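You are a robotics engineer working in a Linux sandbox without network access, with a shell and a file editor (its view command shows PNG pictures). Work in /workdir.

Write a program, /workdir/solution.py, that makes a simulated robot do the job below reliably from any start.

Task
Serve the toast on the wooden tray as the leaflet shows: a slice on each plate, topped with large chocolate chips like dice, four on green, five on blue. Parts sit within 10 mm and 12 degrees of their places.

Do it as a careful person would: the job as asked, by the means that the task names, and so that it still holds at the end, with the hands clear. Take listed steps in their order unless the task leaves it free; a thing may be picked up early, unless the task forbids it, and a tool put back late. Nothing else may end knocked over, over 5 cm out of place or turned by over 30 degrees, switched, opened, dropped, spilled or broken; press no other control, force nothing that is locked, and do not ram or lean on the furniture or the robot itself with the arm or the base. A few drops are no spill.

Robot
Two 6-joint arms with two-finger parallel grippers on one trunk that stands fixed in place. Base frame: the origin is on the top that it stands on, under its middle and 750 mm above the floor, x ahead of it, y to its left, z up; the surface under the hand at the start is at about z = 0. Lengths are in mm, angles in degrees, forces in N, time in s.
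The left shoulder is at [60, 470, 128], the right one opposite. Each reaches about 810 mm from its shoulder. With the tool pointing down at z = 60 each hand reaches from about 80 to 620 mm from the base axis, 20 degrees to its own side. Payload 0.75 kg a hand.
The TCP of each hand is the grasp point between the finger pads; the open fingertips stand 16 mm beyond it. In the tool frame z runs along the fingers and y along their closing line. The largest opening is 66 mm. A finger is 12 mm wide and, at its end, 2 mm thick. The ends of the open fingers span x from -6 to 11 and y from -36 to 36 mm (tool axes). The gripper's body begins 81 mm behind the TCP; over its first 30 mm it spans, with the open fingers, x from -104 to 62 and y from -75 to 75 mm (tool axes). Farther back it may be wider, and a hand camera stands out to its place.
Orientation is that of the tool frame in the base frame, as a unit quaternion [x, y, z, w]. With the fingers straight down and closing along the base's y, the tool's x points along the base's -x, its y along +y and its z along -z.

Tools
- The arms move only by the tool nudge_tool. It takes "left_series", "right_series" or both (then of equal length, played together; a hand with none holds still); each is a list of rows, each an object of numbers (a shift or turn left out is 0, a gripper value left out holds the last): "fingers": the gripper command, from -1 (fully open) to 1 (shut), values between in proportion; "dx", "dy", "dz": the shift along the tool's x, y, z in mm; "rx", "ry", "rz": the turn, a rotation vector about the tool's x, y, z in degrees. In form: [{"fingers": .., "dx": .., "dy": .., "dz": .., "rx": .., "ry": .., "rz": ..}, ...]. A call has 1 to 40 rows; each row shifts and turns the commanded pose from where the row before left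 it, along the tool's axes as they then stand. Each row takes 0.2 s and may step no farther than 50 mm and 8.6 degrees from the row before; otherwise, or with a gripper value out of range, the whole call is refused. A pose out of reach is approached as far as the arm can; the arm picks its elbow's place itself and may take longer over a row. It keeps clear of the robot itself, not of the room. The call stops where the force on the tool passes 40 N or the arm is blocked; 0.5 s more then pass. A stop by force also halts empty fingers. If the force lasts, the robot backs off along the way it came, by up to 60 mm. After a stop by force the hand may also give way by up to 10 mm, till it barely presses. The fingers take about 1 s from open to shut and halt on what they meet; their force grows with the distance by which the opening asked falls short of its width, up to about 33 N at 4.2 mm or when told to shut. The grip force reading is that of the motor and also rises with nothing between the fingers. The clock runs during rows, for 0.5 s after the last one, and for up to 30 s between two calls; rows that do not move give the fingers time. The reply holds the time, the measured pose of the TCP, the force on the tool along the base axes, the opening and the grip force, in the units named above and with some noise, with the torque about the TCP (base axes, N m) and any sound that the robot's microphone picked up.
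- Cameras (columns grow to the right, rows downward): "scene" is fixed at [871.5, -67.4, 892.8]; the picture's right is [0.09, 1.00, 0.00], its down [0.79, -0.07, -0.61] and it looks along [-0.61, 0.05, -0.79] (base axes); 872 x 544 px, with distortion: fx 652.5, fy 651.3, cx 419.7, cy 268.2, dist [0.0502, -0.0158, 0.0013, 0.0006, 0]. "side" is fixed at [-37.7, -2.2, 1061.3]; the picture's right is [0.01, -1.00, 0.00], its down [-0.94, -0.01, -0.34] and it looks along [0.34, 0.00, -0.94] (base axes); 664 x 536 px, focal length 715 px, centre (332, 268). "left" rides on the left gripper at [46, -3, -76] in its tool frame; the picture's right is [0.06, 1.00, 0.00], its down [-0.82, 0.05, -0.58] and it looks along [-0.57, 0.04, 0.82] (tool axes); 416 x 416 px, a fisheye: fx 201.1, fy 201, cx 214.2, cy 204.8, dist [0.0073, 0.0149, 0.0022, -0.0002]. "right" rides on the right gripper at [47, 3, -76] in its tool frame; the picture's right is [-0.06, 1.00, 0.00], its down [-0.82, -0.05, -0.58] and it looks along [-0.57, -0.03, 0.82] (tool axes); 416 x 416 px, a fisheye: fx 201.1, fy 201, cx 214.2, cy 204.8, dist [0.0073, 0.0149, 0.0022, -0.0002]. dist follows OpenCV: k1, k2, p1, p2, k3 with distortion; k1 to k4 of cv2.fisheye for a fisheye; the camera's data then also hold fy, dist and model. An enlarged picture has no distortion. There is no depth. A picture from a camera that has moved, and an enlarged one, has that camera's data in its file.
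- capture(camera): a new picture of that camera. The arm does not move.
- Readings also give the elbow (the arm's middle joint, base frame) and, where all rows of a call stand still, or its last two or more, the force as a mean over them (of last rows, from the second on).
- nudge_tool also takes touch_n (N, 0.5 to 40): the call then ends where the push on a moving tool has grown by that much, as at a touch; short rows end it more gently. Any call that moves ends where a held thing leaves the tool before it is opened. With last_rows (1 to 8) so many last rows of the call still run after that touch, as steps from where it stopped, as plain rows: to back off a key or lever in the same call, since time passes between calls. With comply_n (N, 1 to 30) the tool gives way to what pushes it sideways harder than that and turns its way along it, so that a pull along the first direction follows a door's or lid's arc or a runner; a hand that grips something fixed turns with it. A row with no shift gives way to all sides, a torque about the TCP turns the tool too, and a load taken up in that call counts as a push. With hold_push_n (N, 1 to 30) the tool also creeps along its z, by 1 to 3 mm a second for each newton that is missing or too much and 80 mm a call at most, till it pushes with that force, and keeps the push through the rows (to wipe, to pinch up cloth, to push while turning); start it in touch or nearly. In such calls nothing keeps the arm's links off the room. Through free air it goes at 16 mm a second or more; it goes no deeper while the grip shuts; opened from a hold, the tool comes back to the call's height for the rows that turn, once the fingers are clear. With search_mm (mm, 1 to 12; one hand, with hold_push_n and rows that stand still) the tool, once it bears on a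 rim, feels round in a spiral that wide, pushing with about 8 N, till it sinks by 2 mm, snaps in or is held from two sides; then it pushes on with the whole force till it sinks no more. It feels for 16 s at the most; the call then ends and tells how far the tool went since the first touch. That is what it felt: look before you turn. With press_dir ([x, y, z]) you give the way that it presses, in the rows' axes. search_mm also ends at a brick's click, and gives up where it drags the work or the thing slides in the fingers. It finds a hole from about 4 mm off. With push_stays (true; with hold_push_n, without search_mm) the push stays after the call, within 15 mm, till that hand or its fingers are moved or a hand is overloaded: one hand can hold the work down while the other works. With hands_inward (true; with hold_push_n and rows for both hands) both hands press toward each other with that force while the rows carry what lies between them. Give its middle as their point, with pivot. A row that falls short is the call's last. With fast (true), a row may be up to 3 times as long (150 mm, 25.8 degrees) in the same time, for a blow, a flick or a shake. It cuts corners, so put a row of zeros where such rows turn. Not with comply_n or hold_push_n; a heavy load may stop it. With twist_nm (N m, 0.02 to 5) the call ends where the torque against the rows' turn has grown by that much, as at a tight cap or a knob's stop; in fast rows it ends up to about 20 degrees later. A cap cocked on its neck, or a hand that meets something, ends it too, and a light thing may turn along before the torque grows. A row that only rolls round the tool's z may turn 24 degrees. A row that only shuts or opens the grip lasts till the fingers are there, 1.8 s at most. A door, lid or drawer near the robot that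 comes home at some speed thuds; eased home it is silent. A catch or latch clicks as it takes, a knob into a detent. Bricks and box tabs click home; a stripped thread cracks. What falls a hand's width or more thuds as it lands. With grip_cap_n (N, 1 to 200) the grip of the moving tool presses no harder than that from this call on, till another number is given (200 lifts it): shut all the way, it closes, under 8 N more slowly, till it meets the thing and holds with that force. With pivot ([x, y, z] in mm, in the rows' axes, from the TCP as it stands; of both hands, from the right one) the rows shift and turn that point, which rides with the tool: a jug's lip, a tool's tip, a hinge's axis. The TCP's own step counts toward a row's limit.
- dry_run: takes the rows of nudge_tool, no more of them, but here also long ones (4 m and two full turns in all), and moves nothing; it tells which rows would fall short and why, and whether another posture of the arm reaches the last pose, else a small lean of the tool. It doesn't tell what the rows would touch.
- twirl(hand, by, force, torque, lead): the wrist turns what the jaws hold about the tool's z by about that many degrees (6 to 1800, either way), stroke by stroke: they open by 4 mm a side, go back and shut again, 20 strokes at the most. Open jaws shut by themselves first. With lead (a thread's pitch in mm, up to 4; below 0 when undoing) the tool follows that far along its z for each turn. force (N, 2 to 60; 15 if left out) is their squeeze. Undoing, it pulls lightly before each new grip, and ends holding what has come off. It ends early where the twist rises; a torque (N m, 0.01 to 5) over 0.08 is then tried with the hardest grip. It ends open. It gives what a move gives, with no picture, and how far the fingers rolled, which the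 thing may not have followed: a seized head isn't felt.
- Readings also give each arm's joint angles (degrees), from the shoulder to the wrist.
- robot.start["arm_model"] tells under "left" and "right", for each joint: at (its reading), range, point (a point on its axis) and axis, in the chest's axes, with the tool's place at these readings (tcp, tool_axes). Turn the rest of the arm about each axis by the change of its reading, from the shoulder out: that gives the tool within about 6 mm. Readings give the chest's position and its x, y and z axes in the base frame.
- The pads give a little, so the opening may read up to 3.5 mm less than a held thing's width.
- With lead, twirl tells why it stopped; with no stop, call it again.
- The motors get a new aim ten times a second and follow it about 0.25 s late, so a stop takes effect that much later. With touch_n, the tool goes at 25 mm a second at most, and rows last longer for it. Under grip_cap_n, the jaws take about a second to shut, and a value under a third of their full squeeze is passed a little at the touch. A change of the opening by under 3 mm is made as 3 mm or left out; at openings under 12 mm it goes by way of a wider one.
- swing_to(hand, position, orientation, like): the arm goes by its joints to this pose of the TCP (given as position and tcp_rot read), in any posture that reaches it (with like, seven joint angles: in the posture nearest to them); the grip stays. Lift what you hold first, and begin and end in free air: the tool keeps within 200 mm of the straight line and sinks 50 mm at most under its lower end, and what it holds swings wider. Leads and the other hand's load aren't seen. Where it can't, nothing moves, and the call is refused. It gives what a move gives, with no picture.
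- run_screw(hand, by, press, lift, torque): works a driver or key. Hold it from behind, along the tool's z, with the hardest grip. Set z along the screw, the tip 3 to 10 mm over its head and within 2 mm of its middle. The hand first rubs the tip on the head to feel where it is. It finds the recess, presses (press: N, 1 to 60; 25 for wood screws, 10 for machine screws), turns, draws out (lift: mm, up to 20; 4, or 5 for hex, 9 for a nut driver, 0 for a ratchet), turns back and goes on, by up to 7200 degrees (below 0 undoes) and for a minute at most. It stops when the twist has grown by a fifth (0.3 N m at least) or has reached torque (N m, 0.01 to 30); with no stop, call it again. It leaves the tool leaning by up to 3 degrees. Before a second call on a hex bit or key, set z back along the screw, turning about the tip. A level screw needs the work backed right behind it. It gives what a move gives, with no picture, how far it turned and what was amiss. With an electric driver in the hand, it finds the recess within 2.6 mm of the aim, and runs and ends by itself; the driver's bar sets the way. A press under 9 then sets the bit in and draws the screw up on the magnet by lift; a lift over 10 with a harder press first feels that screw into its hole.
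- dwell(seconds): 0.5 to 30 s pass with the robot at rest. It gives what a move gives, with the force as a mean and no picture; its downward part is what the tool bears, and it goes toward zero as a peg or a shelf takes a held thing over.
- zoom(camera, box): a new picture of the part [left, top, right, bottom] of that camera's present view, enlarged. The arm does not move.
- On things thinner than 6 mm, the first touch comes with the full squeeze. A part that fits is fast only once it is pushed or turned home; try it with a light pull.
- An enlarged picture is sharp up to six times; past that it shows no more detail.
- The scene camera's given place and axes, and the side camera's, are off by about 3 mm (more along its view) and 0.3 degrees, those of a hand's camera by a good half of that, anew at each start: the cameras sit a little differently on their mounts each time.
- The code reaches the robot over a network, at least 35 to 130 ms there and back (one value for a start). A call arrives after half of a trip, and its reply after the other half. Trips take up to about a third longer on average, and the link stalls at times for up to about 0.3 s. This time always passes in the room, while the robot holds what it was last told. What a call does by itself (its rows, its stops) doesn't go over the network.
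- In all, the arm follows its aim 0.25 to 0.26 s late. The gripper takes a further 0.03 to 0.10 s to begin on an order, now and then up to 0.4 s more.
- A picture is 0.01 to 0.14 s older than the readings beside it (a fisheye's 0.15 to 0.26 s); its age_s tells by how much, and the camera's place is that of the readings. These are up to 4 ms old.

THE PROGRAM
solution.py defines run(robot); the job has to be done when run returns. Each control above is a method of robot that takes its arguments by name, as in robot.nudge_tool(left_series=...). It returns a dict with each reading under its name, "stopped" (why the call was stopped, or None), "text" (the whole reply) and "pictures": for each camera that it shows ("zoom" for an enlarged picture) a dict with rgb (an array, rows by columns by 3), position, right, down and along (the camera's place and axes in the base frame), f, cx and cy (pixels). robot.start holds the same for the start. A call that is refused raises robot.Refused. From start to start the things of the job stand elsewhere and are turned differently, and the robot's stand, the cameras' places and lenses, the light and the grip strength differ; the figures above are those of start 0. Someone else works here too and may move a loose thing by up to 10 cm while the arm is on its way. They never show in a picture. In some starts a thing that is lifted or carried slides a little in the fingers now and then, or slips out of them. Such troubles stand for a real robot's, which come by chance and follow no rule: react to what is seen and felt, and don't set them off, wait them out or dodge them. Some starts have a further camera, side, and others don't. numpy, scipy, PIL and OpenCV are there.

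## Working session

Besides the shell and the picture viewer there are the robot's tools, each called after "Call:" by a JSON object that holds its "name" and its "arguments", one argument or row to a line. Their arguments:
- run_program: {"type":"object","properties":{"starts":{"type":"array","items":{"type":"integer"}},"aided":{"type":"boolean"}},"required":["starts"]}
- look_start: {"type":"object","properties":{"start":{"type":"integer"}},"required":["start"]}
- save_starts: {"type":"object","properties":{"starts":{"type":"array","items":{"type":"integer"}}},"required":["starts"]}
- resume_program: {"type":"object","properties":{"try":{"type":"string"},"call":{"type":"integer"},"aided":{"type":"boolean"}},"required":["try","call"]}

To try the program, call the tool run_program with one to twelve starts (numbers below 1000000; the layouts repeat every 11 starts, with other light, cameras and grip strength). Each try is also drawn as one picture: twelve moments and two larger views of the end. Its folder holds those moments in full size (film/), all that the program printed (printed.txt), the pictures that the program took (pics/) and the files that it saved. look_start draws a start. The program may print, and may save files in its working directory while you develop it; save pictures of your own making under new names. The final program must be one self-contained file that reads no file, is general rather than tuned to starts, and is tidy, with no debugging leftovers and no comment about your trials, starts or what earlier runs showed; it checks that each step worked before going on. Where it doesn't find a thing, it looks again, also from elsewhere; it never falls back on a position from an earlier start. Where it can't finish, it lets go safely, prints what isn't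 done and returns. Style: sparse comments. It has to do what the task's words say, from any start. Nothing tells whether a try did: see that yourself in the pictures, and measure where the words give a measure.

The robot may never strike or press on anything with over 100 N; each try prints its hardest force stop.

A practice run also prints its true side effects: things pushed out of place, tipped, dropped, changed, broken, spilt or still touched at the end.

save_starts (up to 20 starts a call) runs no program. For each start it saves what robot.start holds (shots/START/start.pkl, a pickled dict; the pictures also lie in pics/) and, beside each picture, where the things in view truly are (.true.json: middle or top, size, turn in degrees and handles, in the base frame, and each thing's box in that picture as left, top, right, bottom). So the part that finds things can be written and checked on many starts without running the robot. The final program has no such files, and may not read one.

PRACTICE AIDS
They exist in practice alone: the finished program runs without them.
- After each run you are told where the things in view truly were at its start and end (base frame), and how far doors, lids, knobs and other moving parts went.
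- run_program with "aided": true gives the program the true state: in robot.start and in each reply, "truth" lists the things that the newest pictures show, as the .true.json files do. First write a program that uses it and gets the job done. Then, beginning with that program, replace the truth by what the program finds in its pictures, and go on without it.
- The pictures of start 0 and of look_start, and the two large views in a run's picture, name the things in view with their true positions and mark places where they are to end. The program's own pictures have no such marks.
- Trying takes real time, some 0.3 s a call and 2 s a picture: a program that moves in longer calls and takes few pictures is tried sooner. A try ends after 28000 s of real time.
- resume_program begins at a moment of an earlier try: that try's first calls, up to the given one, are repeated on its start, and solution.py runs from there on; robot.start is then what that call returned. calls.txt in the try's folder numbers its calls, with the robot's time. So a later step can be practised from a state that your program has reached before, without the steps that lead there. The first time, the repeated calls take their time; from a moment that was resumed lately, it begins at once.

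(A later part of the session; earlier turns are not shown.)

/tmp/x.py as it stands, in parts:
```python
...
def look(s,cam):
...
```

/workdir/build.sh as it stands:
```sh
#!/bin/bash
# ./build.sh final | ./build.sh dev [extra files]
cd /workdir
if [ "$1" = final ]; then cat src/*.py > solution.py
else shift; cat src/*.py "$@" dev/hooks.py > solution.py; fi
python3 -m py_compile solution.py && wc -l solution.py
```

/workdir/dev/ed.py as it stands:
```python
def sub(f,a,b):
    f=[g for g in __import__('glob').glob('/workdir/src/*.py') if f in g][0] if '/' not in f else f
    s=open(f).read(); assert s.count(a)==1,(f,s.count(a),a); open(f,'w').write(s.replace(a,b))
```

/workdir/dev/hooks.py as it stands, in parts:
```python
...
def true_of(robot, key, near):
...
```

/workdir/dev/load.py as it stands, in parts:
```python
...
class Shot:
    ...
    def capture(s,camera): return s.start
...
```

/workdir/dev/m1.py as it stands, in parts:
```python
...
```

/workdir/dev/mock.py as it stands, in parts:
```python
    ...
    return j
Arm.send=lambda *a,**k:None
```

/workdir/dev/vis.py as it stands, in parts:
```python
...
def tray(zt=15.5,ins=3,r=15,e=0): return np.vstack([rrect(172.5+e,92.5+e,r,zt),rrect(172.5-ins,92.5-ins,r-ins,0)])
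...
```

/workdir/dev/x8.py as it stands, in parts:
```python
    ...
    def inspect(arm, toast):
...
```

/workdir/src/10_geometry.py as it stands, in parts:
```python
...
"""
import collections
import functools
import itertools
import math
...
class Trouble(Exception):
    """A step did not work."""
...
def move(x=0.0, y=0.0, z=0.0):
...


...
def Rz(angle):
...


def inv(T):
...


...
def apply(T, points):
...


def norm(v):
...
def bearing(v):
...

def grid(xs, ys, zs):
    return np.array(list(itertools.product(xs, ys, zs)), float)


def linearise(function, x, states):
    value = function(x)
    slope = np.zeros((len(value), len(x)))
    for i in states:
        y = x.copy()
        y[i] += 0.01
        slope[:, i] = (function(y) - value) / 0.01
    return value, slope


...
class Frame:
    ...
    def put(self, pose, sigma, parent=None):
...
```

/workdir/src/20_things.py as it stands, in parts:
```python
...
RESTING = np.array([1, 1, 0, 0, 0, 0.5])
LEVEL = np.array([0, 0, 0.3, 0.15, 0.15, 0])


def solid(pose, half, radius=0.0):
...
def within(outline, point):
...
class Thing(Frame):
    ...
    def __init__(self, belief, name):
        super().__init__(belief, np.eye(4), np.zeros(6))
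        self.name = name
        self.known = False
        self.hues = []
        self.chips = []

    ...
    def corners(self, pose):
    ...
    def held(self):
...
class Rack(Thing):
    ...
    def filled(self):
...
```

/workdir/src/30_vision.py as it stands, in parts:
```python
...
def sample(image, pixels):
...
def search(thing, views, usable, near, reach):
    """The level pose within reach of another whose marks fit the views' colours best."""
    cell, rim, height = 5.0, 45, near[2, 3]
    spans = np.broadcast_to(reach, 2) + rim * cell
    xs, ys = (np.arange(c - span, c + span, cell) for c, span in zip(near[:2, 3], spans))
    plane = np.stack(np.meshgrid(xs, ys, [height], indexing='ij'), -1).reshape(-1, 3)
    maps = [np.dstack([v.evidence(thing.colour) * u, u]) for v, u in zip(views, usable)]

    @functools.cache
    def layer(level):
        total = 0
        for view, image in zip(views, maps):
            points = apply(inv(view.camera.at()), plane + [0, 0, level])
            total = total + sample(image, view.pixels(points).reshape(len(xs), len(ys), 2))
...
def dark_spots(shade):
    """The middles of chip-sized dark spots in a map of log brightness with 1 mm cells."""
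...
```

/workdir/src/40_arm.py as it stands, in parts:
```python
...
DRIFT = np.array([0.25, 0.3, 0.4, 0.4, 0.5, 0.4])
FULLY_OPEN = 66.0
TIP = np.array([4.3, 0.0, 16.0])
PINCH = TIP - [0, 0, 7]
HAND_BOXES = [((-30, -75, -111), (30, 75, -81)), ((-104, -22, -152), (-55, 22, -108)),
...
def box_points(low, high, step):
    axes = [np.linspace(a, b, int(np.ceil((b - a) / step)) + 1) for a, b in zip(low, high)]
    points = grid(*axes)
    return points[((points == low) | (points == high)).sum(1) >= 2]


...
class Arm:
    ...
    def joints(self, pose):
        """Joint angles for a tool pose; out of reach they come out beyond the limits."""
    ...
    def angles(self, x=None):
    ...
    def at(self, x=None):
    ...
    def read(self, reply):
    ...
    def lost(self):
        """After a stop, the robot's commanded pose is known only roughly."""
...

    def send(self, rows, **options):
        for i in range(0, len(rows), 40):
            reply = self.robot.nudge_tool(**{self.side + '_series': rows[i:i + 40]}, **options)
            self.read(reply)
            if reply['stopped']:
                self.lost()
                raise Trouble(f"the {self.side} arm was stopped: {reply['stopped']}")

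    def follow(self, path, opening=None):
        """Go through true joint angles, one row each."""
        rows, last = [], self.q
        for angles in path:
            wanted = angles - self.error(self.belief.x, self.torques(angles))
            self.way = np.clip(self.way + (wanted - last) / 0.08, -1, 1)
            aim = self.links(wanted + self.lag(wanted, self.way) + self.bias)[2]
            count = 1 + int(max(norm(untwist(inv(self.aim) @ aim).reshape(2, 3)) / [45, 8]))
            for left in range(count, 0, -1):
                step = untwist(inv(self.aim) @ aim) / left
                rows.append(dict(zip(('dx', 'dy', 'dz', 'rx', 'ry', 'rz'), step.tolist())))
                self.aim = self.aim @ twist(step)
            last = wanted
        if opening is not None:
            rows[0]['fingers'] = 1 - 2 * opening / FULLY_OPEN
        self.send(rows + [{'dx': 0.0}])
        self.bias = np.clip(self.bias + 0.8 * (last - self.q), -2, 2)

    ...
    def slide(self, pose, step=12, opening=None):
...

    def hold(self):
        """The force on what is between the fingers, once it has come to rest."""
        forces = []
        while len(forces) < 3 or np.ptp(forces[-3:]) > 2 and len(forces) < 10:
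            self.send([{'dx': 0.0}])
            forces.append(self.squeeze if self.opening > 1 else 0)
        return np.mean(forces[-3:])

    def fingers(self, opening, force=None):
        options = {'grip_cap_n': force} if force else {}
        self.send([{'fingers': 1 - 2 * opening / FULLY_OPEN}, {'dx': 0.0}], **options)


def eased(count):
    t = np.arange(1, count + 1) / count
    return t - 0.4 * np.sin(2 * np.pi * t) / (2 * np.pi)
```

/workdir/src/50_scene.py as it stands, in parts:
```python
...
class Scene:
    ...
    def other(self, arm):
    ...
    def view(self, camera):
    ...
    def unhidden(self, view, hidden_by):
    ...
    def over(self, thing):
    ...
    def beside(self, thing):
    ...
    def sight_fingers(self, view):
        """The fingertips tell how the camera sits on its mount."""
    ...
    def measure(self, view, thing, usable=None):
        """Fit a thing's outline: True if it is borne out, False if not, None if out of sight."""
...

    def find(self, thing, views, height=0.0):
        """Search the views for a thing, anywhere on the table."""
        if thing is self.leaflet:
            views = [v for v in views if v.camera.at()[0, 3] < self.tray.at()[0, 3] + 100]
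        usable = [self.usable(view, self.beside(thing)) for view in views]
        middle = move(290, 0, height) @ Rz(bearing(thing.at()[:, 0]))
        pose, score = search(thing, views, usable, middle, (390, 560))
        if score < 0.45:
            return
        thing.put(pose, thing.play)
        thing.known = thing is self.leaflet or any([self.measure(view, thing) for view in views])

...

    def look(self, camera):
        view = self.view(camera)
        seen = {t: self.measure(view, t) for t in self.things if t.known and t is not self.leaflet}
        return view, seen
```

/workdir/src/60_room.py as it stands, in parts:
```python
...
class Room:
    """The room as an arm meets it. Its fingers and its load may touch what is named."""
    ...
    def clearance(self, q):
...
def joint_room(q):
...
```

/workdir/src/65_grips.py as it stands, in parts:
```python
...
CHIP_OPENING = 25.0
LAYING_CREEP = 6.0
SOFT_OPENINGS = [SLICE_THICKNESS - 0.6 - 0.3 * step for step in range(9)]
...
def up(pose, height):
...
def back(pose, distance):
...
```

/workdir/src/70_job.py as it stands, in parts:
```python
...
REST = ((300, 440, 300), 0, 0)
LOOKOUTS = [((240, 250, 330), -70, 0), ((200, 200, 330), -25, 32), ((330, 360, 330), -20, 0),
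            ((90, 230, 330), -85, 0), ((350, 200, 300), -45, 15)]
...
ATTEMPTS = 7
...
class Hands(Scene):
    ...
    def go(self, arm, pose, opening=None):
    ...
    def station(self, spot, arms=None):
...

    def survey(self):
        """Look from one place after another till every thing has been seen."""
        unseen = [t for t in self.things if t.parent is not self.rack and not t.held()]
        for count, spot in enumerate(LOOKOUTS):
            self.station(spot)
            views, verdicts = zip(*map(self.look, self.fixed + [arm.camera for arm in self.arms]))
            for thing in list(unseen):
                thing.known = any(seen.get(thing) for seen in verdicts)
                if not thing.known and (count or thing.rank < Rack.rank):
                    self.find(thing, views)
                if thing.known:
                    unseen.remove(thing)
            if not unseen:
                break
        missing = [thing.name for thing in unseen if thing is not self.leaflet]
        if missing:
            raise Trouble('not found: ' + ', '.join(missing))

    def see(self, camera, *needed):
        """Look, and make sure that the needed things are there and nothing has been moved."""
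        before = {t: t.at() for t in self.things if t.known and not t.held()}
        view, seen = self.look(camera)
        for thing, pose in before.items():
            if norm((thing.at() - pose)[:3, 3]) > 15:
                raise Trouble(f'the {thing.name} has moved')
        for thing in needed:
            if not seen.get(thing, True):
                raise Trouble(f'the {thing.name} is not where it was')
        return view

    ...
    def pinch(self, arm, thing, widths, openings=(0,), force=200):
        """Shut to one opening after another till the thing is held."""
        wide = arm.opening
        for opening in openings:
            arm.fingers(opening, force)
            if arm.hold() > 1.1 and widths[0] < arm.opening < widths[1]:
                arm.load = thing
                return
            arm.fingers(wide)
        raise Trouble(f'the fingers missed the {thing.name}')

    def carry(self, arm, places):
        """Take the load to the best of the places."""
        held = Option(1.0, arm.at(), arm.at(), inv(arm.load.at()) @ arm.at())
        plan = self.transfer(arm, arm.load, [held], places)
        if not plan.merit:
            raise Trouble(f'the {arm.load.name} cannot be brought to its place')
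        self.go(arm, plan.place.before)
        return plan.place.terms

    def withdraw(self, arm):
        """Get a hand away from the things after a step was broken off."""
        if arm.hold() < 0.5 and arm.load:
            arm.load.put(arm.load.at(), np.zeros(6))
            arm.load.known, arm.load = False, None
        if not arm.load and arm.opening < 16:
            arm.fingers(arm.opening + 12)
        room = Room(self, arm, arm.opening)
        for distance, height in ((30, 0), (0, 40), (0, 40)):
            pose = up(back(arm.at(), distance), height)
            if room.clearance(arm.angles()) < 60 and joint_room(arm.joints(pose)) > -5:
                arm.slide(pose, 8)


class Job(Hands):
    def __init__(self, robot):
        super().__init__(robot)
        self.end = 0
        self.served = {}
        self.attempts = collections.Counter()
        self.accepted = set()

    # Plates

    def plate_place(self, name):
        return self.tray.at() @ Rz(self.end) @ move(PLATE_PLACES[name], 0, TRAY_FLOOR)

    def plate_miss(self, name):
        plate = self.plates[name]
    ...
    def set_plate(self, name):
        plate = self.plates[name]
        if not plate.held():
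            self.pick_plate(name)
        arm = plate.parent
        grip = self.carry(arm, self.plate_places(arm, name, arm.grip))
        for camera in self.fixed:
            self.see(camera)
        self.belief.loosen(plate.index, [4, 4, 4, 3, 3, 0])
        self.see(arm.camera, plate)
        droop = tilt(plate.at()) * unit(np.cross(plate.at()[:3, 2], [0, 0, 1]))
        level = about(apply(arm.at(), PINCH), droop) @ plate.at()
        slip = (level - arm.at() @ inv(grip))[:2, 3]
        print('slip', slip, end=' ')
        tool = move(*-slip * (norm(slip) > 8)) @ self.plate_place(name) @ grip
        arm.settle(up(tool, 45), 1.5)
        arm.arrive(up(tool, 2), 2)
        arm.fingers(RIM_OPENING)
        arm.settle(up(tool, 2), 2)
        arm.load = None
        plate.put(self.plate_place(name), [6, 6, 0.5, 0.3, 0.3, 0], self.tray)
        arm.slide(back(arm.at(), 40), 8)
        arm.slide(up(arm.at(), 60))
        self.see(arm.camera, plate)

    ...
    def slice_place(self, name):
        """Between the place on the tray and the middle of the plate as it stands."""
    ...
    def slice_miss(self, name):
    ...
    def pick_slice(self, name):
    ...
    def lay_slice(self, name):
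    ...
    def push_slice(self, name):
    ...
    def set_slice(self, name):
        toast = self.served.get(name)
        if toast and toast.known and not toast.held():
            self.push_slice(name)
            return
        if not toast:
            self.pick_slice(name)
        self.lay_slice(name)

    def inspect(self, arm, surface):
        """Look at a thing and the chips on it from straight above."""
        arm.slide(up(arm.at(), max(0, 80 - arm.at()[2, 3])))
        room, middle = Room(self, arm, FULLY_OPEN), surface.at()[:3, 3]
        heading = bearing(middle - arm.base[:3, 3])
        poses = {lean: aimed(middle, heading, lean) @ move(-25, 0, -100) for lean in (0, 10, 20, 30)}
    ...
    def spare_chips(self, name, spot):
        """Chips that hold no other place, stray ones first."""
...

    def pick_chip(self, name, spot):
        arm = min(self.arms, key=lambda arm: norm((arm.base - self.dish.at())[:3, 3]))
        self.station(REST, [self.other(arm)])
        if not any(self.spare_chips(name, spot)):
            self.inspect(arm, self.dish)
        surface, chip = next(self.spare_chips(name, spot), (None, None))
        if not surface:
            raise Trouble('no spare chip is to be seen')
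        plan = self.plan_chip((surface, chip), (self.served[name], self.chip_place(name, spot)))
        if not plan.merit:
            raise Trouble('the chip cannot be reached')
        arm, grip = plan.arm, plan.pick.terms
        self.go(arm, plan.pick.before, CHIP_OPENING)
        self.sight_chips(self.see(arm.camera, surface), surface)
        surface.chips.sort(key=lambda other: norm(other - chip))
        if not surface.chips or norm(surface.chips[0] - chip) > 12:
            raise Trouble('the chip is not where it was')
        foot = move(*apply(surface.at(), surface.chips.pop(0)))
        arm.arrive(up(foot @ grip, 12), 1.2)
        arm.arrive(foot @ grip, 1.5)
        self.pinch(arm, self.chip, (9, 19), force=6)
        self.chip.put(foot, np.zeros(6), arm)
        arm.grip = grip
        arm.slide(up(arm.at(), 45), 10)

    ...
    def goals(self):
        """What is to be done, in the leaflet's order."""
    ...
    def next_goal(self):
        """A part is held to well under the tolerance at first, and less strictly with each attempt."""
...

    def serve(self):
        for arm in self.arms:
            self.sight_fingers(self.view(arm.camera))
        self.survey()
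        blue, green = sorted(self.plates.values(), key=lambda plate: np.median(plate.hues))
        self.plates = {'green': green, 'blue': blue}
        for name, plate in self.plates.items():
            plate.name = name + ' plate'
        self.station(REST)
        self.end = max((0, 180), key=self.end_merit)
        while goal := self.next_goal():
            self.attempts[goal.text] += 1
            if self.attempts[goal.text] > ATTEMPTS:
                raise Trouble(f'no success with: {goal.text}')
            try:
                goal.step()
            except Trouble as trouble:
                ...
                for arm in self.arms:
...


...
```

```bash
cd /workdir
cat > /tmp/e4.py <<'EOF'
exec(open('/workdir/dev/ed.py').read())
def between(f,a,b,new):
    f=[g for g in __import__('glob').glob('/workdir/src/*.py') if f in g][0]; s=open(f).read()
    i=s.index(a); j=s.index(b,i) if b else len(s); open(f,'w').write(s[:i]+new+s[j:])
open('/workdir/dev/ed.py','a').write('''def between(f,a,b,new):
    f=[g for g in __import__('glob').glob('/workdir/src/*.py') if f in g][0]; s=open(f).read()
    assert s.count(a)==1,(s.count(a),a)
    i=s.index(a); j=s.index(b,i) if b else len(s); open(f,'w').write(s[:i]+new+s[j:])
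''')
sub('65_','LAYING_CREEP = 6.0','LAYING_CREEP = 8.0')
sub('20_',"LEVEL = np.array([0, 0, 0.3, 0.15, 0.15, 0])\n","LEVEL = np.array([0, 0, 0.3, 0.15, 0.15, 0])\nASKEW = np.array([0, 0, 6, 5, 5, 0])\n")
sub('20_',"        self.known = False\n","        self.known = self.handled = False\n")
between('40_',"    def send(self, rows","    def follow(",'''    def order(self, rows, **options):
        reply = self.robot.nudge_tool(**{self.side + '_series': rows}, **options)
        self.read(reply)
        if reply['stopped']:
            self.lost()
        return reply['stopped']

    def send(self, rows):
        for i in range(0, len(rows), 40):
            if reason := self.order(rows[i:i + 40]):
                raise Trouble(reason)

''')
between('40_',"    def hold(self):","\n\ndef eased",'''    def fingers(self, opening, force=None):
        options = {'grip_cap_n': force} if force else {}
        self.order([{'fingers': 1 - 2 * opening / FULLY_OPEN}, STILL], **options)

    def hold(self):
        """The force on what is between the fingers, once it has come to rest."""
        forces = []
        while len(forces) < 3 or np.ptp(forces[-3:]) > 2 and len(forces) < 10:
            self.order([STILL])
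            forces.append(self.squeeze if self.opening > 1 else 0)
        return np.mean(forces[-3:])

    def holding(self):
        return self.opening > 1 and (self.squeeze > 1 or self.hold() > 0.5)
''')
sub('40_',"self.send(rows + [{'dx': 0.0}])","self.send(rows + [STILL])")
sub('40_',"FULLY_OPEN = 66.0\n","FULLY_OPEN = 66.0\nSTILL = {'dx': 0.0}\n")
between('50_',"    def find(self, thing","    def look(self",'''    def find(self, thing, views):
        """Search the views for a thing, anywhere on the table."""
        if thing is self.leaflet:
            views = [v for v in views if v.camera.at()[0, 3] < self.tray.at()[0, 3] + 100]
        usable = [self.usable(view, self.beside(thing)) for view in views]
        height = 5 * thing.handled - thing.hulls[0][:, 2].min()
        middle = move(290, 0, height) @ Rz(bearing(thing.at()[:, 0]))
        pose, score = search(thing, views, usable, middle, (390, 560))
        if score < 0.45:
            return False
        thing.put(pose, thing.play + ASKEW * thing.handled)
        thing.known = thing is self.leaflet or any([self.measure(view, thing) for view in views])
        return thing.known

    def chips_in(self, view, surface):
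        """The chips that a view shows on a surface, and a test of what it shows at all."""
        outline = surface.hulls[0]
        low, high = outline.min(0)[:2] - 12, outline.max(0)[:2] + 12
        axes = *map(np.arange, low, high), [surface.floor + 4]
        points = apply(inv(view.camera.at()) @ surface.at(), mesh(*axes))
        pixels = view.pixels(points).reshape(len(axes[0]), -1, 2)
        tall = [t for t in self.over(surface) if t.held() or t.rank >= Rack.rank]
        shown = np.uint8(sample(np.float32(self.unhidden(view, tall)), pixels) > 0.99)
        shown = cv2.erode(shown, cv2.getStructuringElement(cv2.MORPH_ELLIPSE, (15, 15)))
        on_top = [t.corners(inv(surface.at()) @ t.at()) for t in self.over(surface) if not t.held()]

        def in_sight(chip):
            return within(outline, chip) and shown[tuple(np.int32(chip[:2] - low))]

        spots = dark_spots(np.log(sample(view.bright, pixels) + 8))
        found = filter(in_sight, (np.r_[low + spot, surface.floor] for spot in spots))
        return [chip for chip in found if not any(within(t, chip) for t in on_top)], in_sight

    def sight_chips(self, view, surface):
        found, in_sight = self.chips_in(view, surface)
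        surface.chips = found + [chip for chip in surface.chips if not in_sight(chip)
                                 and all(norm(chip - other) > 15 for other in found)]

    def sight_strays(self, views, surface):
        """From afar, a chip counts only if most of the views that show its place agree."""
        sightings = [self.chips_in(view, surface) for view in views]
        spots = [chip for found, _ in sightings for chip in found]
        surface.chips = []
        for spot in spots:
            same = [other for other in spots if norm(other - spot) < 12]
            chances = sum(bool(in_sight(spot)) for _, in_sight in sightings)
            if len(same) > max(1, chances / 2) and all(norm(spot - c) > 15 for c in surface.chips):
                surface.chips.append(np.mean(same, 0))

''')
between('10_',"def grid(","def linearise",'''def grid(xs, ys, zs):
    return np.stack(np.meshgrid(xs, ys, zs, indexing='ij'), -1).reshape(-1, 3).astype(float)


''')
sub('50_',"mesh(*axes)","grid(*axes)")
sub('30_',"np.stack(np.meshgrid(xs, ys, [height], indexing='ij'), -1).reshape(-1, 3)","grid(xs, ys, [height])")
between('70_',"    def survey(self):","    def see(self",'''    def tour(self):
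        """What all cameras show from one lookout after another."""
        for spot in LOOKOUTS:
            self.station(spot)
            yield zip(*map(self.look, self.fixed + [arm.camera for arm in self.arms]))

    def survey(self):
        """Look till every thing has been seen."""
        unseen = [t for t in self.things if t.parent is not self.rack and not t.held()]
        needless = [self.leaflet] + [self.rack] * (not self.rack.filled())
        unseen = [t for t in unseen if not (t.known and t in needless)]
        for count, (views, verdicts) in enumerate(self.tour()):
            for thing in list(unseen):
                verdict = [seen.get(thing) for seen in verdicts]
                if not any(verdict) and False in verdict:
                    thing.known = False
                ready = not thing.known and (count or thing.rank < Rack.rank)
                if any(verdict) or ready and self.find(thing, views):
                    unseen.remove(thing)
            if not unseen:
                return
        missing = [thing.name for thing in unseen if not thing.known and thing not in needless]
        if missing:
            raise Trouble('not found: ' + ', '.join(missing))

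''')
sub('70_',"""                arm.load = thing
                return
""","""                arm.load, thing.handled = thing, True
                return
""")
between('70_',"        self.go(arm, plan.place.before)\n","\n\nclass Job",'''        self.go(arm, plan.place.before)
        if not arm.holding():
            raise Trouble(f'the {arm.load.name} has slipped out')
        return plan.place.terms

    def release(self, arm):
        """Open the fingers where they are; what they held has to be found anew."""
        arm.fingers(min(FULLY_OPEN, arm.opening + 14))
        if arm.load:
            arm.load.put(arm.load.at(), np.zeros(6))
            arm.load.known, arm.load = False, None

    def withdraw(self, arm):
        """Get a hand away from the things after a step was broken off."""
        if (arm.hold() < 0.5 or not arm.load) and arm.opening < 17:
            self.release(arm)
        room = Room(self, arm, arm.opening)
        for distance, height in ((0 if arm.load else 30, 0), (0, 40), (0, 40)):
            pose = up(back(arm.at(), distance), height)
            if room.clearance(arm.angles()) < 60 and joint_room(arm.joints(pose)) > -5:
                arm.slide(pose, 8)

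    def let_go(self, arm):
        """Set a load down on whatever is below it."""
        if arm.load:
            room = Room(self, arm, arm.opening, load=arm.load.corners(inv(arm.at()) @ arm.load.at()))
            poses = [up(arm.at(), -depth) for depth in range(0, 600, 3)]
            arm.slide(next(pose for pose in poses if room.clearance(arm.joints(pose)) < 3), 6)
            self.release(arm)
        self.withdraw(arm)
''')
sub('70_',"""            self.inspect(arm, self.dish)
        surface, chip""","""            self.inspect(arm, self.dish)
        if not any(self.spare_chips(name, spot)):
            self.hunt_chips(name, spot)
        surface, chip""")
sub('70_',"    def pick_chip(self, name, spot):\n",'''    def hunt_chips(self, name, spot):
        self.check_slices()
        tour = self.tour()
        while not any(self.spare_chips(name, spot)) and (sight := next(tour, None)):
            views, _ = sight
            for surface in [*self.plates.values(), self.tray, self.table, self.dish]:
                self.sight_strays(views, surface)
        self.station(REST)

    def pick_chip(self, name, spot):
''')
sub('70_',"""        arm = min(self.arms, key=lambda arm: norm((arm.base - self.dish.at())[:3, 3]))
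        self.station(REST, [self.other(arm)])
""","""        arm = self.chip_arm()
""")
sub('70_',"    # Chips\n\n",'''    def check_slices(self):
        for toast in self.served.values():
            self.inspect(self.chip_arm(), toast)

    # Chips

    def chip_arm(self):
        """The arm by the dish, with the other one out of its way."""
        arm = min(self.arms, key=lambda arm: norm((arm.base - self.dish.at())[:3, 3]))
        self.station(REST, [self.other(arm)])
        return arm

''')
sub('70_',"""        arm, grip = plan.arm, plan.pick.terms
""","""        arm, grip = plan.arm, plan.pick.terms
        self.station(REST, [self.other(arm)])
""")
sub('70_',"""        if toast and toast.known and not toast.held():
            self.push_slice(name)
            return
        if not toast:
            self.pick_slice(name)
        self.lay_slice(name)
""","""        if not toast:
            self.pick_slice(name)
        if self.served[name].held():
            self.lay_slice(name)
        elif self.slice_miss(name) < 4:
            self.push_slice(name)
        else:
            raise Trouble('the slice lies where it cannot be gripped')
""")
between('70_',"    def serve(self):",None,'''    def prepare(self):
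        for arm in self.arms:
            self.sight_fingers(self.view(arm.camera))
        self.survey()
        blue, green = sorted(self.plates.values(), key=lambda plate: np.median(plate.hues))
        self.plates = {'green': green, 'blue': blue}
        for name, plate in self.plates.items():
            plate.name = name + ' plate'
        self.station(REST)
        self.end = max((0, 180), key=self.end_merit)

    def work(self):
        while goal := self.next_goal():
            self.attempts[goal.text] += 1
            if self.attempts[goal.text] > ATTEMPTS:
                raise Trouble(f'no success with: {goal.text}')
            try:
                goal.step()
            except (Trouble, self.robot.Refused) as trouble:
                print(f'{goal.text}: {trouble}; looking again')
                for arm in self.arms:
                    with contextlib.suppress(Trouble):
                        self.withdraw(arm)
                self.survey()

    def serve(self):
        self.prepare()
        while self.next_goal():
            self.work()
            self.check_slices()


def run(robot):
    job = Job(robot)
    try:
        job.serve()
    except (Trouble, robot.Refused) as trouble:
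        print(f'Stopped: {trouble}')
    for arm in job.arms:
        with contextlib.suppress(Trouble, robot.Refused):
            job.let_go(arm)
            job.station(REST, [arm])
    undone = [goal.text for goal in job.goals() if goal.miss > 1]
    print('Not done: ' + ', '.join(undone) if undone else 'The toast is served.')
''')
sub('10_',"import collections\n","import collections\nimport contextlib\n")
sub('70_',"        print('slip', slip, end=' ')\n","")
EOF
python3 /tmp/e4.py; python3 - <<'EOF'
s=open('/workdir/dev/talk.py').read()
s=s.replace("print(","note(")
s='''

_diag = open('diag.txt' if 'JOB' not in globals() else '/tmp/diag.txt', 'w')
def note(*a, **k): print(*a, **k, file=_diag, flush=True)
'''+s+'''
_lay = Job.lay_slice
def _lay_slice(s, name):
    arm = s.served[name].parent; order = arm.order; out = []
    def spy(rows, **k):
        r = order(rows, **k)
        if arm.at()[2, 3] < 150 and norm((arm.at() - s.slice_place(name))[:2, 3]) < 90:
            s.robot.capture(camera='scene'); P = s.slice_place(name)[:3, 3]; H = Rz(-bearing(arm.at()[:, 2]))
            H = Rz(-bearing(s.slice_place(name)[:, 0]) - 90 * round((bearing(arm.at()[:, 2]) - bearing(s.slice_place(name)[:, 0])) / 90))
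            t, p = true_of(s.robot, 'slice', P), true_of(s.robot, name, P)
            if t and p: out.append(f"   {arm.opening:.0f} tip {apply(H, apply(arm.at(), TIP) - P).round()} c {apply(H, t['centre'] - P).round()} t{min(t['tilt'], 180 - t['tilt'])} foot {t['foot_top_z'][0]} pl {apply(H, p['centre'] - P)[:2].round()}")
        return r
    arm.order = spy
    try: _lay(s, name)
    finally: del arm.order; note('\\n' + '\\n'.join(out))
if SPY: Job.lay_slice = _lay_slice
'''
open('/workdir/dev/talk.py','w').write(s.replace("_diag = open","SPY = 1\n_diag = open"))
EOF
sed -i 's/^Arm.send=lambda/Arm.order=Arm.send=lambda/' dev/mock.py; timeout 500 python3 dev/m1.py 3 && ./build.sh dev dev/talk.py
```

```text
l:green 0.57 45 | r:blue  0.38 45 | l:slice 0.74 (0, 37) | l:slice 0.65 (0, 53) | r:chip 0.66 0 | r:chip 0.65 0 | r:chip 0.67 0 | r:chip 0.67 0 | r:chip 0.63 0 | r:chip 0.62 0 | r:chip 0.54 0 | r:chip 0.65 0 | r:chip 0.63 0 | 
== 3 end 0 rows 1592 39.7s
1794 solution.py
```

Call:
{"name": "run_program", "arguments": {
  "starts": [0,2,4,6,7,9,10],
  "aided": true
}}

```text
start 0: the program ran to its end; ended at 816 s after 423 calls; force stops 0; side effects: none; picture: runs/026_start0/film.png
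truly, at the start (base frame, mm): wooden tray middle [255.0, 17.0, 9.0], turned 22.0 degrees; green plate middle [122.0, 290.0, 10.0], turned 72.0 degrees; toast slice middle [349.0, 329.0, 67.0], turned -109.0 degrees; large chocolate chip middle [478.0, -306.0, 10.0], turned -107.0 degrees; large chocolate chip middle [516.0, -292.0, 10.0], turned -60.0 degrees; large chocolate chip middle [529.0, -254.0, 10.0], turned -13.0 degrees; large chocolate chip middle [507.0, -219.0, 10.0], turned 34.0 degrees; blue plate middle [201.0, -276.0, 10.0], turned 52.0 degrees; toast slice middle [398.0, 312.0, 67.0], turned -109.0 degrees; large chocolate chip middle [466.0, -215.0, 10.0], turned 81.0 degrees; large chocolate chip middle [438.0, -244.0, 10.0], turned 128.0 degrees; large chocolate chip middle [443.0, -285.0, 10.0], turned 175.0 degrees; large chocolate chip middle [492.0, -273.0, 10.0], turned -138.0 degrees; large chocolate chip middle [472.0, -246.0, 10.0], turned -91.0 degrees; wide yellow dish middle [482.0, -259.0, 16.0], turned -107.0 degrees; leaflet middle [569.0, 83.0, 133.0], turned -91.0 degrees
truly, at the end (base frame, mm): wooden tray middle [255.0, 17.0, 9.0], turned 22.0 degrees; green plate middle [325.0, 46.0, 15.0], turned 68.0 degrees; toast slice middle [183.0, -23.0, 23.0], turned -158.0 degrees; large chocolate chip middle [192.0, 15.0, 34.0], turned -61.0 degrees; large chocolate chip middle [211.0, -36.0, 36.0], turned -14.0 degrees; large chocolate chip middle [179.0, -18.0, 35.0], turned 31.0 degrees; large chocolate chip middle [294.0, 61.0, 35.0], turned 62.0 degrees; blue plate middle [180.0, -14.0, 15.0], turned 71.0 degrees; toast slice middle [325.0, 41.0, 23.0], turned 24.0 degrees; large chocolate chip middle [341.0, 79.0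, 35.0], turned 142.0 degrees; large chocolate chip middle [361.0, 29.0, 35.0], turned 172.0 degrees; large chocolate chip middle [146.0, -4.0, 34.0], turned -123.0 degrees; large chocolate chip middle [165.0, -52.0, 35.0], turned -96.0 degrees; large chocolate chip middle [317.0, 9.0, 35.0], turned -45.0 degrees; wooden toast stand middle [373.0, 321.0, 28.0], turned -109.0 degrees; wide yellow dish middle [483.0, -242.0, 16.0], turned -105.0 degrees
The toast is served.
calls 423 pics 92 time 816.4

start 2: the program ran to its end; ended at 954 s after 532 calls; force stops 0; side effects: none; picture: runs/026_start2/film.png
truly, at the start (base frame, mm): wooden tray middle [287.0, 28.0, 9.0], turned 177.0 degrees; green plate middle [172.0, 271.0, 10.0], turned -28.0 degrees; toast slice middle [374.0, 240.0, 67.0], turned -90.0 degrees; large chocolate chip middle [486.0, -421.0, 10.0], turned -115.0 degrees; large chocolate chip middle [526.0, -413.0, 10.0], turned -68.0 degrees; large chocolate chip middle [544.0, -376.0, 10.0], turned -21.0 degrees; large chocolate chip middle [527.0, -339.0, 10.0], turned 26.0 degrees; blue plate middle [150.0, -197.0, 10.0], turned 11.0 degrees; toast slice middle [426.0, 239.0, 67.0], turned -90.0 degrees; large chocolate chip middle [487.0, -329.0, 10.0], turned 73.0 degrees; large chocolate chip middle [455.0, -354.0, 10.0], turned 120.0 degrees; large chocolate chip middle [454.0, -395.0, 10.0], turned 167.0 degrees; large chocolate chip middle [504.0, -390.0, 10.0], turned -146.0 degrees; large chocolate chip middle [489.0, -360.0, 10.0], turned -99.0 degrees; wooden toast stand middle [400.0, 239.0, 28.0], turned -90.0 degrees; wide yellow dish middle [497.0, -375.0, 16.0], turned -115.0 degrees
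truly, at the end (base frame, mm): wooden tray middle [287.0, 28.0, 9.0], turned 177.0 degrees; green plate middle [371.0, 28.0, 15.0], turned -64.0 degrees; toast slice middle [209.0, 33.0, 22.0], turned -3.0 degrees; large chocolate chip middle [343.0, -4.0, 36.0], turned -70.0 degrees; large chocolate chip middle [347.0, 54.0, 35.0], turned -5.0 degrees; large chocolate chip middle [210.0, 36.0, 32.0], turned 39.0 degrees; large chocolate chip middle [231.0, 5.0, 32.0], turned 84.0 degrees; blue plate middle [209.0, 39.0, 15.0], turned -18.0 degrees; toast slice middle [368.0, 20.0, 23.0], turned -1.0 degrees; large chocolate chip middle [185.0, 13.0, 32.0], turned 125.0 degrees; large chocolate chip middle [237.0, 59.0, 32.0], turned 149.0 degrees; large chocolate chip middle [389.0, -5.0, 35.0], turned -120.0 degrees; large chocolate chip middle [393.0, 50.0, 34.0], turned -54.0 degrees; large chocolate chip middle [189.0, 66.0, 32.0], turned -26.0 degrees; wooden toast stand middle [400.0, 239.0, 28.0], turned -90.0 degrees; wide yellow dish middle [528.0, -369.0, 16.0], turned -113.0 degrees
The toast is served.
calls 532 pics 111 time 953.7

start 4: the program ran to its end; ended at 316 s after 163 calls; force stops 0; side effects: none; picture: runs/026_start4/film.png
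truly, at the start (base frame, mm): wooden tray middle [273.0, -42.0, 9.0], turned -170.0 degrees; green plate middle [206.0, 325.0, 10.0], turned -108.0 degrees; toast slice middle [399.0, 173.0, 67.0], turned -104.0 degrees; large chocolate chip middle [471.0, -366.0, 10.0], turned -84.0 degrees; large chocolate chip middle [501.0, -338.0, 10.0], turned -37.0 degrees; large chocolate chip middle [498.0, -297.0, 10.0], turned 10.0 degrees; large chocolate chip middle [464.0, -274.0, 10.0], turned 57.0 degrees; blue plate middle [242.0, -360.0, 10.0], turned -67.0 degrees; toast slice middle [450.0, 161.0, 67.0], turned -104.0 degrees; large chocolate chip middle [425.0, -286.0, 10.0], turned 104.0 degrees; large chocolate chip middle [410.0, -324.0, 10.0], turned 151.0 degrees; large chocolate chip middle [431.0, -360.0, 10.0], turned -162.0 degrees; large chocolate chip middle [471.0, -330.0, 10.0], turned -115.0 degrees; large chocolate chip middle [442.0, -312.0, 10.0], turned -68.0 degrees; wooden toast stand middle [424.0, 167.0, 28.0], turned -104.0 degrees; wide yellow dish middle [457.0, -321.0, 16.0], turned -84.0 degrees
truly, at the end (base frame, mm): wooden tray middle [273.0, -42.0, 9.0], turned -170.0 degrees; green plate middle [340.0, -37.0, 15.0], turned -145.0 degrees; toast slice middle [399.0, 173.0, 67.0], turned -104.0 degrees; large chocolate chip middle [471.0, -366.0, 10.0], turned -84.0 degrees; large chocolate chip middle [501.0, -338.0, 10.0], turned -37.0 degrees; large chocolate chip middle [498.0, -297.0, 10.0], turned 10.0 degrees; large chocolate chip middle [464.0, -274.0, 10.0], turned 57.0 degrees; blue plate middle [186.0, -58.0, 15.0], turned -67.0 degrees; toast slice middle [350.0, -42.0, 23.0], turned -163.0 degrees; large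 chocolate chip middle [425.0, -286.0, 10.0], turned 104.0 degrees; large chocolate chip middle [410.0, -324.0, 10.0], turned 151.0 degrees; large chocolate chip middle [431.0, -360.0, 10.0], turned -162.0 degrees; large chocolate chip middle [471.0, -330.0, 10.0], turned -115.0 degrees; large chocolate chip middle [442.0, -312.0, 10.0], turned -68.0 degrees; wooden toast stand middle [424.0, 167.0, 28.0], turned -104.0 degrees; wide yellow dish middle [457.0, -321.0, 16.0], turned -84.0 degrees
green plate on the tray: the green plate cannot be reached; looking again
Stopped: the right arm has no clear way
Not done: green plate on the tray, slice on the green plate, slice on the blue plate, chip 1 on green, chip 2 on green, chip 3 on green, chip 4 on green, chip 1 on blue, chip 2 on blue, chip 3 on blue, chip 4 on blue, chip 5 on blue
calls 163 pics 49 time 315.8

start 6: the program ran to its end; ended at 801 s after 423 calls; force stops 0; side effects: none; picture: runs/026_start6/film.png
truly, at the start (base frame, mm): wooden tray middle [274.0, -12.0, 9.0], turned 1.0 degrees; green plate middle [163.0, 277.0, 10.0], turned 115.0 degrees; toast slice middle [431.0, 204.0, 67.0], turned -94.0 degrees; large chocolate chip middle [498.0, -424.0, 10.0], turned -79.0 degrees; large chocolate chip middle [526.0, -394.0, 10.0], turned -32.0 degrees; large chocolate chip middle [519.0, -353.0, 10.0], turned 15.0 degrees; large chocolate chip middle [484.0, -333.0, 10.0], turned 62.0 degrees; blue plate middle [263.0, -298.0, 10.0], turned -131.0 degrees; toast slice middle [483.0, 200.0, 67.0], turned -94.0 degrees; large chocolate chip middle [446.0, -348.0, 10.0], turned 109.0 degrees; large chocolate chip middle [434.0, -387.0, 10.0], turned 156.0 degrees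; large chocolate chip middle [457.0, -421.0, 10.0], turned -157.0 degrees; large chocolate chip middle [495.0, -388.0, 10.0], turned -110.0 degrees; large chocolate chip middle [465.0, -372.0, 10.0], turned -63.0 degrees; wide yellow dish middle [481.0, -380.0, 16.0], turned -79.0 degrees; wooden toast stand middle [457.0, 202.0, 28.0], turned -94.0 degrees
truly, at the end (base frame, mm): wooden tray middle [274.0, -12.0, 9.0], turned 1.0 degrees; green plate middle [190.0, -18.0, 15.0], turned -44.0 degrees; toast slice middle [191.0, -13.0, 23.0], turned -176.0 degrees; large chocolate chip middle [329.0, -37.0, 35.0], turned -19.0 degrees; large chocolate chip middle [328.0, 18.0, 36.0], turned 45.0 degrees; large chocolate chip middle [351.0, -5.0, 35.0], turned 45.0 degrees; large chocolate chip middle [217.0, -39.0, 35.0], turned 124.0 degrees; blue plate middle [358.0, -9.0, 15.0], turned 62.0 degrees; toast slice middle [352.0, -3.0, 23.0], turned -175.0 degrees; large chocolate chip middle [168.0, -42.0, 35.0], turned 165.0 degrees; large chocolate chip middle [165.0, 14.0, 35.0], turned -148.0 degrees; large chocolate chip middle [376.0, -33.0, 34.0], turned -98.0 degrees; large chocolate chip middle [374.0, 22.0, 35.0], turned -63.0 degrees; large chocolate chip middle [214.0, 14.0, 35.0], turned -2.0 degrees; wide yellow dish middle [503.0, -371.0, 16.0], turned -80.0 degrees; wooden toast stand middle [456.0, 202.0, 28.0], turned -94.0 degrees
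blue plate on the tray: the blue plate has moved; looking again
The toast is served.
calls 423 pics 94 time 801.2

start 7: the program ran to its end; ended at 779 s after 416 calls; force stops 0; side effects: none; picture: runs/026_start7/film.png
truly, at the start (base frame, mm): wooden tray middle [286.0, 20.0, 9.0], turned 174.0 degrees; green plate middle [214.0, 306.0, 10.0], turned 174.0 degrees; toast slice middle [377.0, 262.0, 67.0], turned -84.0 degrees; large chocolate chip middle [458.0, -332.0, 10.0], turned -89.0 degrees; large chocolate chip middle [490.0, -307.0, 10.0], turned -42.0 degrees; large chocolate chip middle [491.0, -266.0, 10.0], turned 5.0 degrees; large chocolate chip middle [459.0, -240.0, 10.0], turned 52.0 degrees; blue plate middle [147.0, -254.0, 10.0], turned 90.0 degrees; toast slice middle [428.0, 268.0, 67.0], turned -84.0 degrees; large chocolate chip middle [419.0, -249.0, 10.0], turned 99.0 degrees; large chocolate chip middle [401.0, -286.0, 10.0], turned 146.0 degrees; large chocolate chip middle [418.0, -323.0, 10.0], turned -167.0 degrees; large chocolate chip middle [461.0, -296.0, 10.0], turned -120.0 degrees; large chocolate chip middle [434.0, -276.0, 10.0], turned -73.0 degrees; wide yellow dish middle [448.0, -286.0, 16.0], turned -89.0 degrees; wooden toast stand middle [403.0, 265.0, 28.0], turned -84.0 degrees
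truly, at the end (base frame, mm): wooden tray middle [286.0, 20.0, 9.0], turned 174.0 degrees; green plate middle [204.0, 31.0, 15.0], turned 169.0 degrees; toast slice middle [363.0, 17.0, 23.0], turned -3.0 degrees; large chocolate chip middle [337.0, -12.0, 34.0], turned -46.0 degrees; large chocolate chip middle [344.0, 47.0, 36.0], turned 2.0 degrees; large chocolate chip middle [365.0, 18.0, 35.0], turned 33.0 degrees; large chocolate chip middle [225.0, 3.0, 35.0], turned 94.0 degrees; blue plate middle [362.0, 7.0, 15.0], turned 145.0 degrees; toast slice middle [204.0, 37.0, 23.0], turned 177.0 degrees; large chocolate chip middle [177.0, 10.0, 35.0], turned 159.0 degrees; large chocolate chip middle [182.0, 63.0, 35.0], turned -149.0 degrees; large chocolate chip middle [385.0, -16.0, 34.0], turned -108.0 degrees; large chocolate chip middle [390.0, 41.0, 36.0], turned -131.0 degrees; large chocolate chip middle [228.0, 58.0, 35.0], turned -15.0 degrees; wooden toast stand middle [402.0, 265.0, 28.0], turned -84.0 degrees; wide yellow dish middle [466.0, -277.0, 16.0], turned -91.0 degrees
The toast is served.
calls 416 pics 96 time 778.8

start 9: the program ran to its end; ended at 770 s after 414 calls; force stops 0; side effects: none; picture: runs/026_start9/film.png
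truly, at the start (base frame, mm): wooden tray middle [242.0, 9.0, 9.0], turned 90.0 degrees; green plate middle [222.0, 350.0, 10.0], turned -117.0 degrees; toast slice middle [372.0, 300.0, 67.0], turned -85.0 degrees; large chocolate chip middle [403.0, -388.0, 10.0], turned -70.0 degrees; large chocolate chip middle [426.0, -354.0, 10.0], turned -23.0 degrees; large chocolate chip middle [413.0, -315.0, 10.0], turned 24.0 degrees; large chocolate chip middle [375.0, -301.0, 10.0], turned 71.0 degrees; blue plate middle [62.0, -269.0, 10.0], turned 97.0 degrees; toast slice middle [424.0, 304.0, 67.0], turned -85.0 degrees; large chocolate chip middle [340.0, -322.0, 10.0], turned 118.0 degrees; large chocolate chip middle [334.0, -362.0, 10.0], turned 165.0 degrees; large chocolate chip middle [362.0, -392.0, 10.0], turned -148.0 degrees; large chocolate chip middle [395.0, -353.0, 10.0], turned -101.0 degrees; large chocolate chip middle [363.0, -343.0, 10.0], turned -54.0 degrees; wide yellow dish middle [379.0, -348.0, 16.0], turned -70.0 degrees; wooden toast stand middle [398.0, 302.0, 28.0], turned -85.0 degrees
truly, at the end (base frame, mm): wooden tray middle [242.0, 9.0, 9.0], turned 90.0 degrees; green plate middle [244.0, 86.0, 15.0], turned 166.0 degrees; toast slice middle [249.0, -69.0, 23.0], turned -90.0 degrees; large chocolate chip middle [271.0, -96.0, 35.0], turned -23.0 degrees; large chocolate chip middle [245.0, -71.0, 35.0], turned 25.0 degrees; large chocolate chip middle [213.0, 65.0, 35.0], turned 96.0 degrees; large chocolate chip middle [215.0, -95.0, 34.0], turned 115.0 degrees; blue plate middle [241.0, -73.0, 15.0], turned 58.0 degrees; toast slice middle [246.0, 87.0, 23.0], turned -93.0 degrees; large chocolate chip middle [215.0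, 111.0, 35.0], turned -122.0 degrees; large chocolate chip middle [268.0, 107.0, 35.0], turned -77.0 degrees; large chocolate chip middle [216.0, -48.0, 35.0], turned -87.0 degrees; large chocolate chip middle [270.0, -47.0, 36.0], turned -54.0 degrees; large chocolate chip middle [266.0, 62.0, 34.0], turned 51.0 degrees; wide yellow dish middle [381.0, -346.0, 16.0], turned -69.0 degrees; wooden toast stand middle [398.0, 302.0, 28.0], turned -85.0 degrees
chip 4 on green: the chip is not where it was; looking again
The toast is served.
calls 414 pics 95 time 769.5

start 10: the program ran to its end; ended at 760 s after 386 calls; force stops 0; side effects: none; picture: runs/026_start10/film.png
truly, at the start (base frame, mm): wooden tray middle [266.0, -14.0, 9.0], turned 21.0 degrees; green plate middle [173.0, 266.0, 10.0], turned -68.0 degrees; toast slice middle [408.0, 273.0, 67.0], turned -107.0 degrees; large chocolate chip middle [487.0, -388.0, 10.0], turned -119.0 degrees; large chocolate chip middle [527.0, -382.0, 10.0], turned -72.0 degrees; large chocolate chip middle [548.0, -347.0, 10.0], turned -25.0 degrees; large chocolate chip middle [534.0, -309.0, 10.0], turned 22.0 degrees; blue plate middle [243.0, -429.0, 10.0], turned -146.0 degrees; toast slice middle [458.0, 258.0, 67.0], turned -107.0 degrees; large chocolate chip middle [495.0, -296.0, 10.0], turned 69.0 degrees; large chocolate chip middle [461.0, -319.0, 10.0], turned 116.0 degrees; large chocolate chip middle [457.0, -360.0, 10.0], turned 163.0 degrees; large chocolate chip middle [507.0, -358.0, 10.0], turned -150.0 degrees; large chocolate chip middle [494.0, -327.0, 10.0], turned -103.0 degrees; wooden toast stand middle [433.0, 266.0, 28.0], turned -107.0 degrees; wide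 yellow dish middle [501.0, -343.0, 16.0], turned -119.0 degrees
truly, at the end (base frame, mm): wooden tray middle [268.0, -16.0, 9.0], turned 22.0 degrees; green plate middle [346.0, 17.0, 15.0], turned -76.0 degrees; toast slice middle [345.0, 8.0, 23.0], turned 22.0 degrees; large chocolate chip middle [332.0, -22.0, 36.0], turned -73.0 degrees; large chocolate chip middle [311.0, 27.0, 35.0], turned 2.0 degrees; large chocolate chip middle [192.0, -49.0, 35.0], turned 33.0 degrees; large chocolate chip middle [223.0, -64.0, 36.0], turned 66.0 degrees; blue plate middle [188.0, -44.0, 15.0], turned 83.0 degrees; toast slice middle [194.0, -51.0, 23.0], turned -159.0 degrees; large chocolate chip middle [181.0, -82.0, 35.0], turned 130.0 degrees; large chocolate chip middle [161.0, -31.0, 34.0], turned 178.0 degrees; large chocolate chip middle [377.0, -3.0, 35.0], turned 175.0 degrees; large chocolate chip middle [357.0, 49.0, 34.0], turned -93.0 degrees; large chocolate chip middle [204.0, -14.0, 35.0], turned -55.0 degrees; wide yellow dish middle [491.0, -351.0, 16.0], turned -119.0 degrees; wooden toast stand middle [433.0, 266.0, 28.0], turned -107.0 degrees
The toast is served.
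calls 386 pics 89 time 760.4
```

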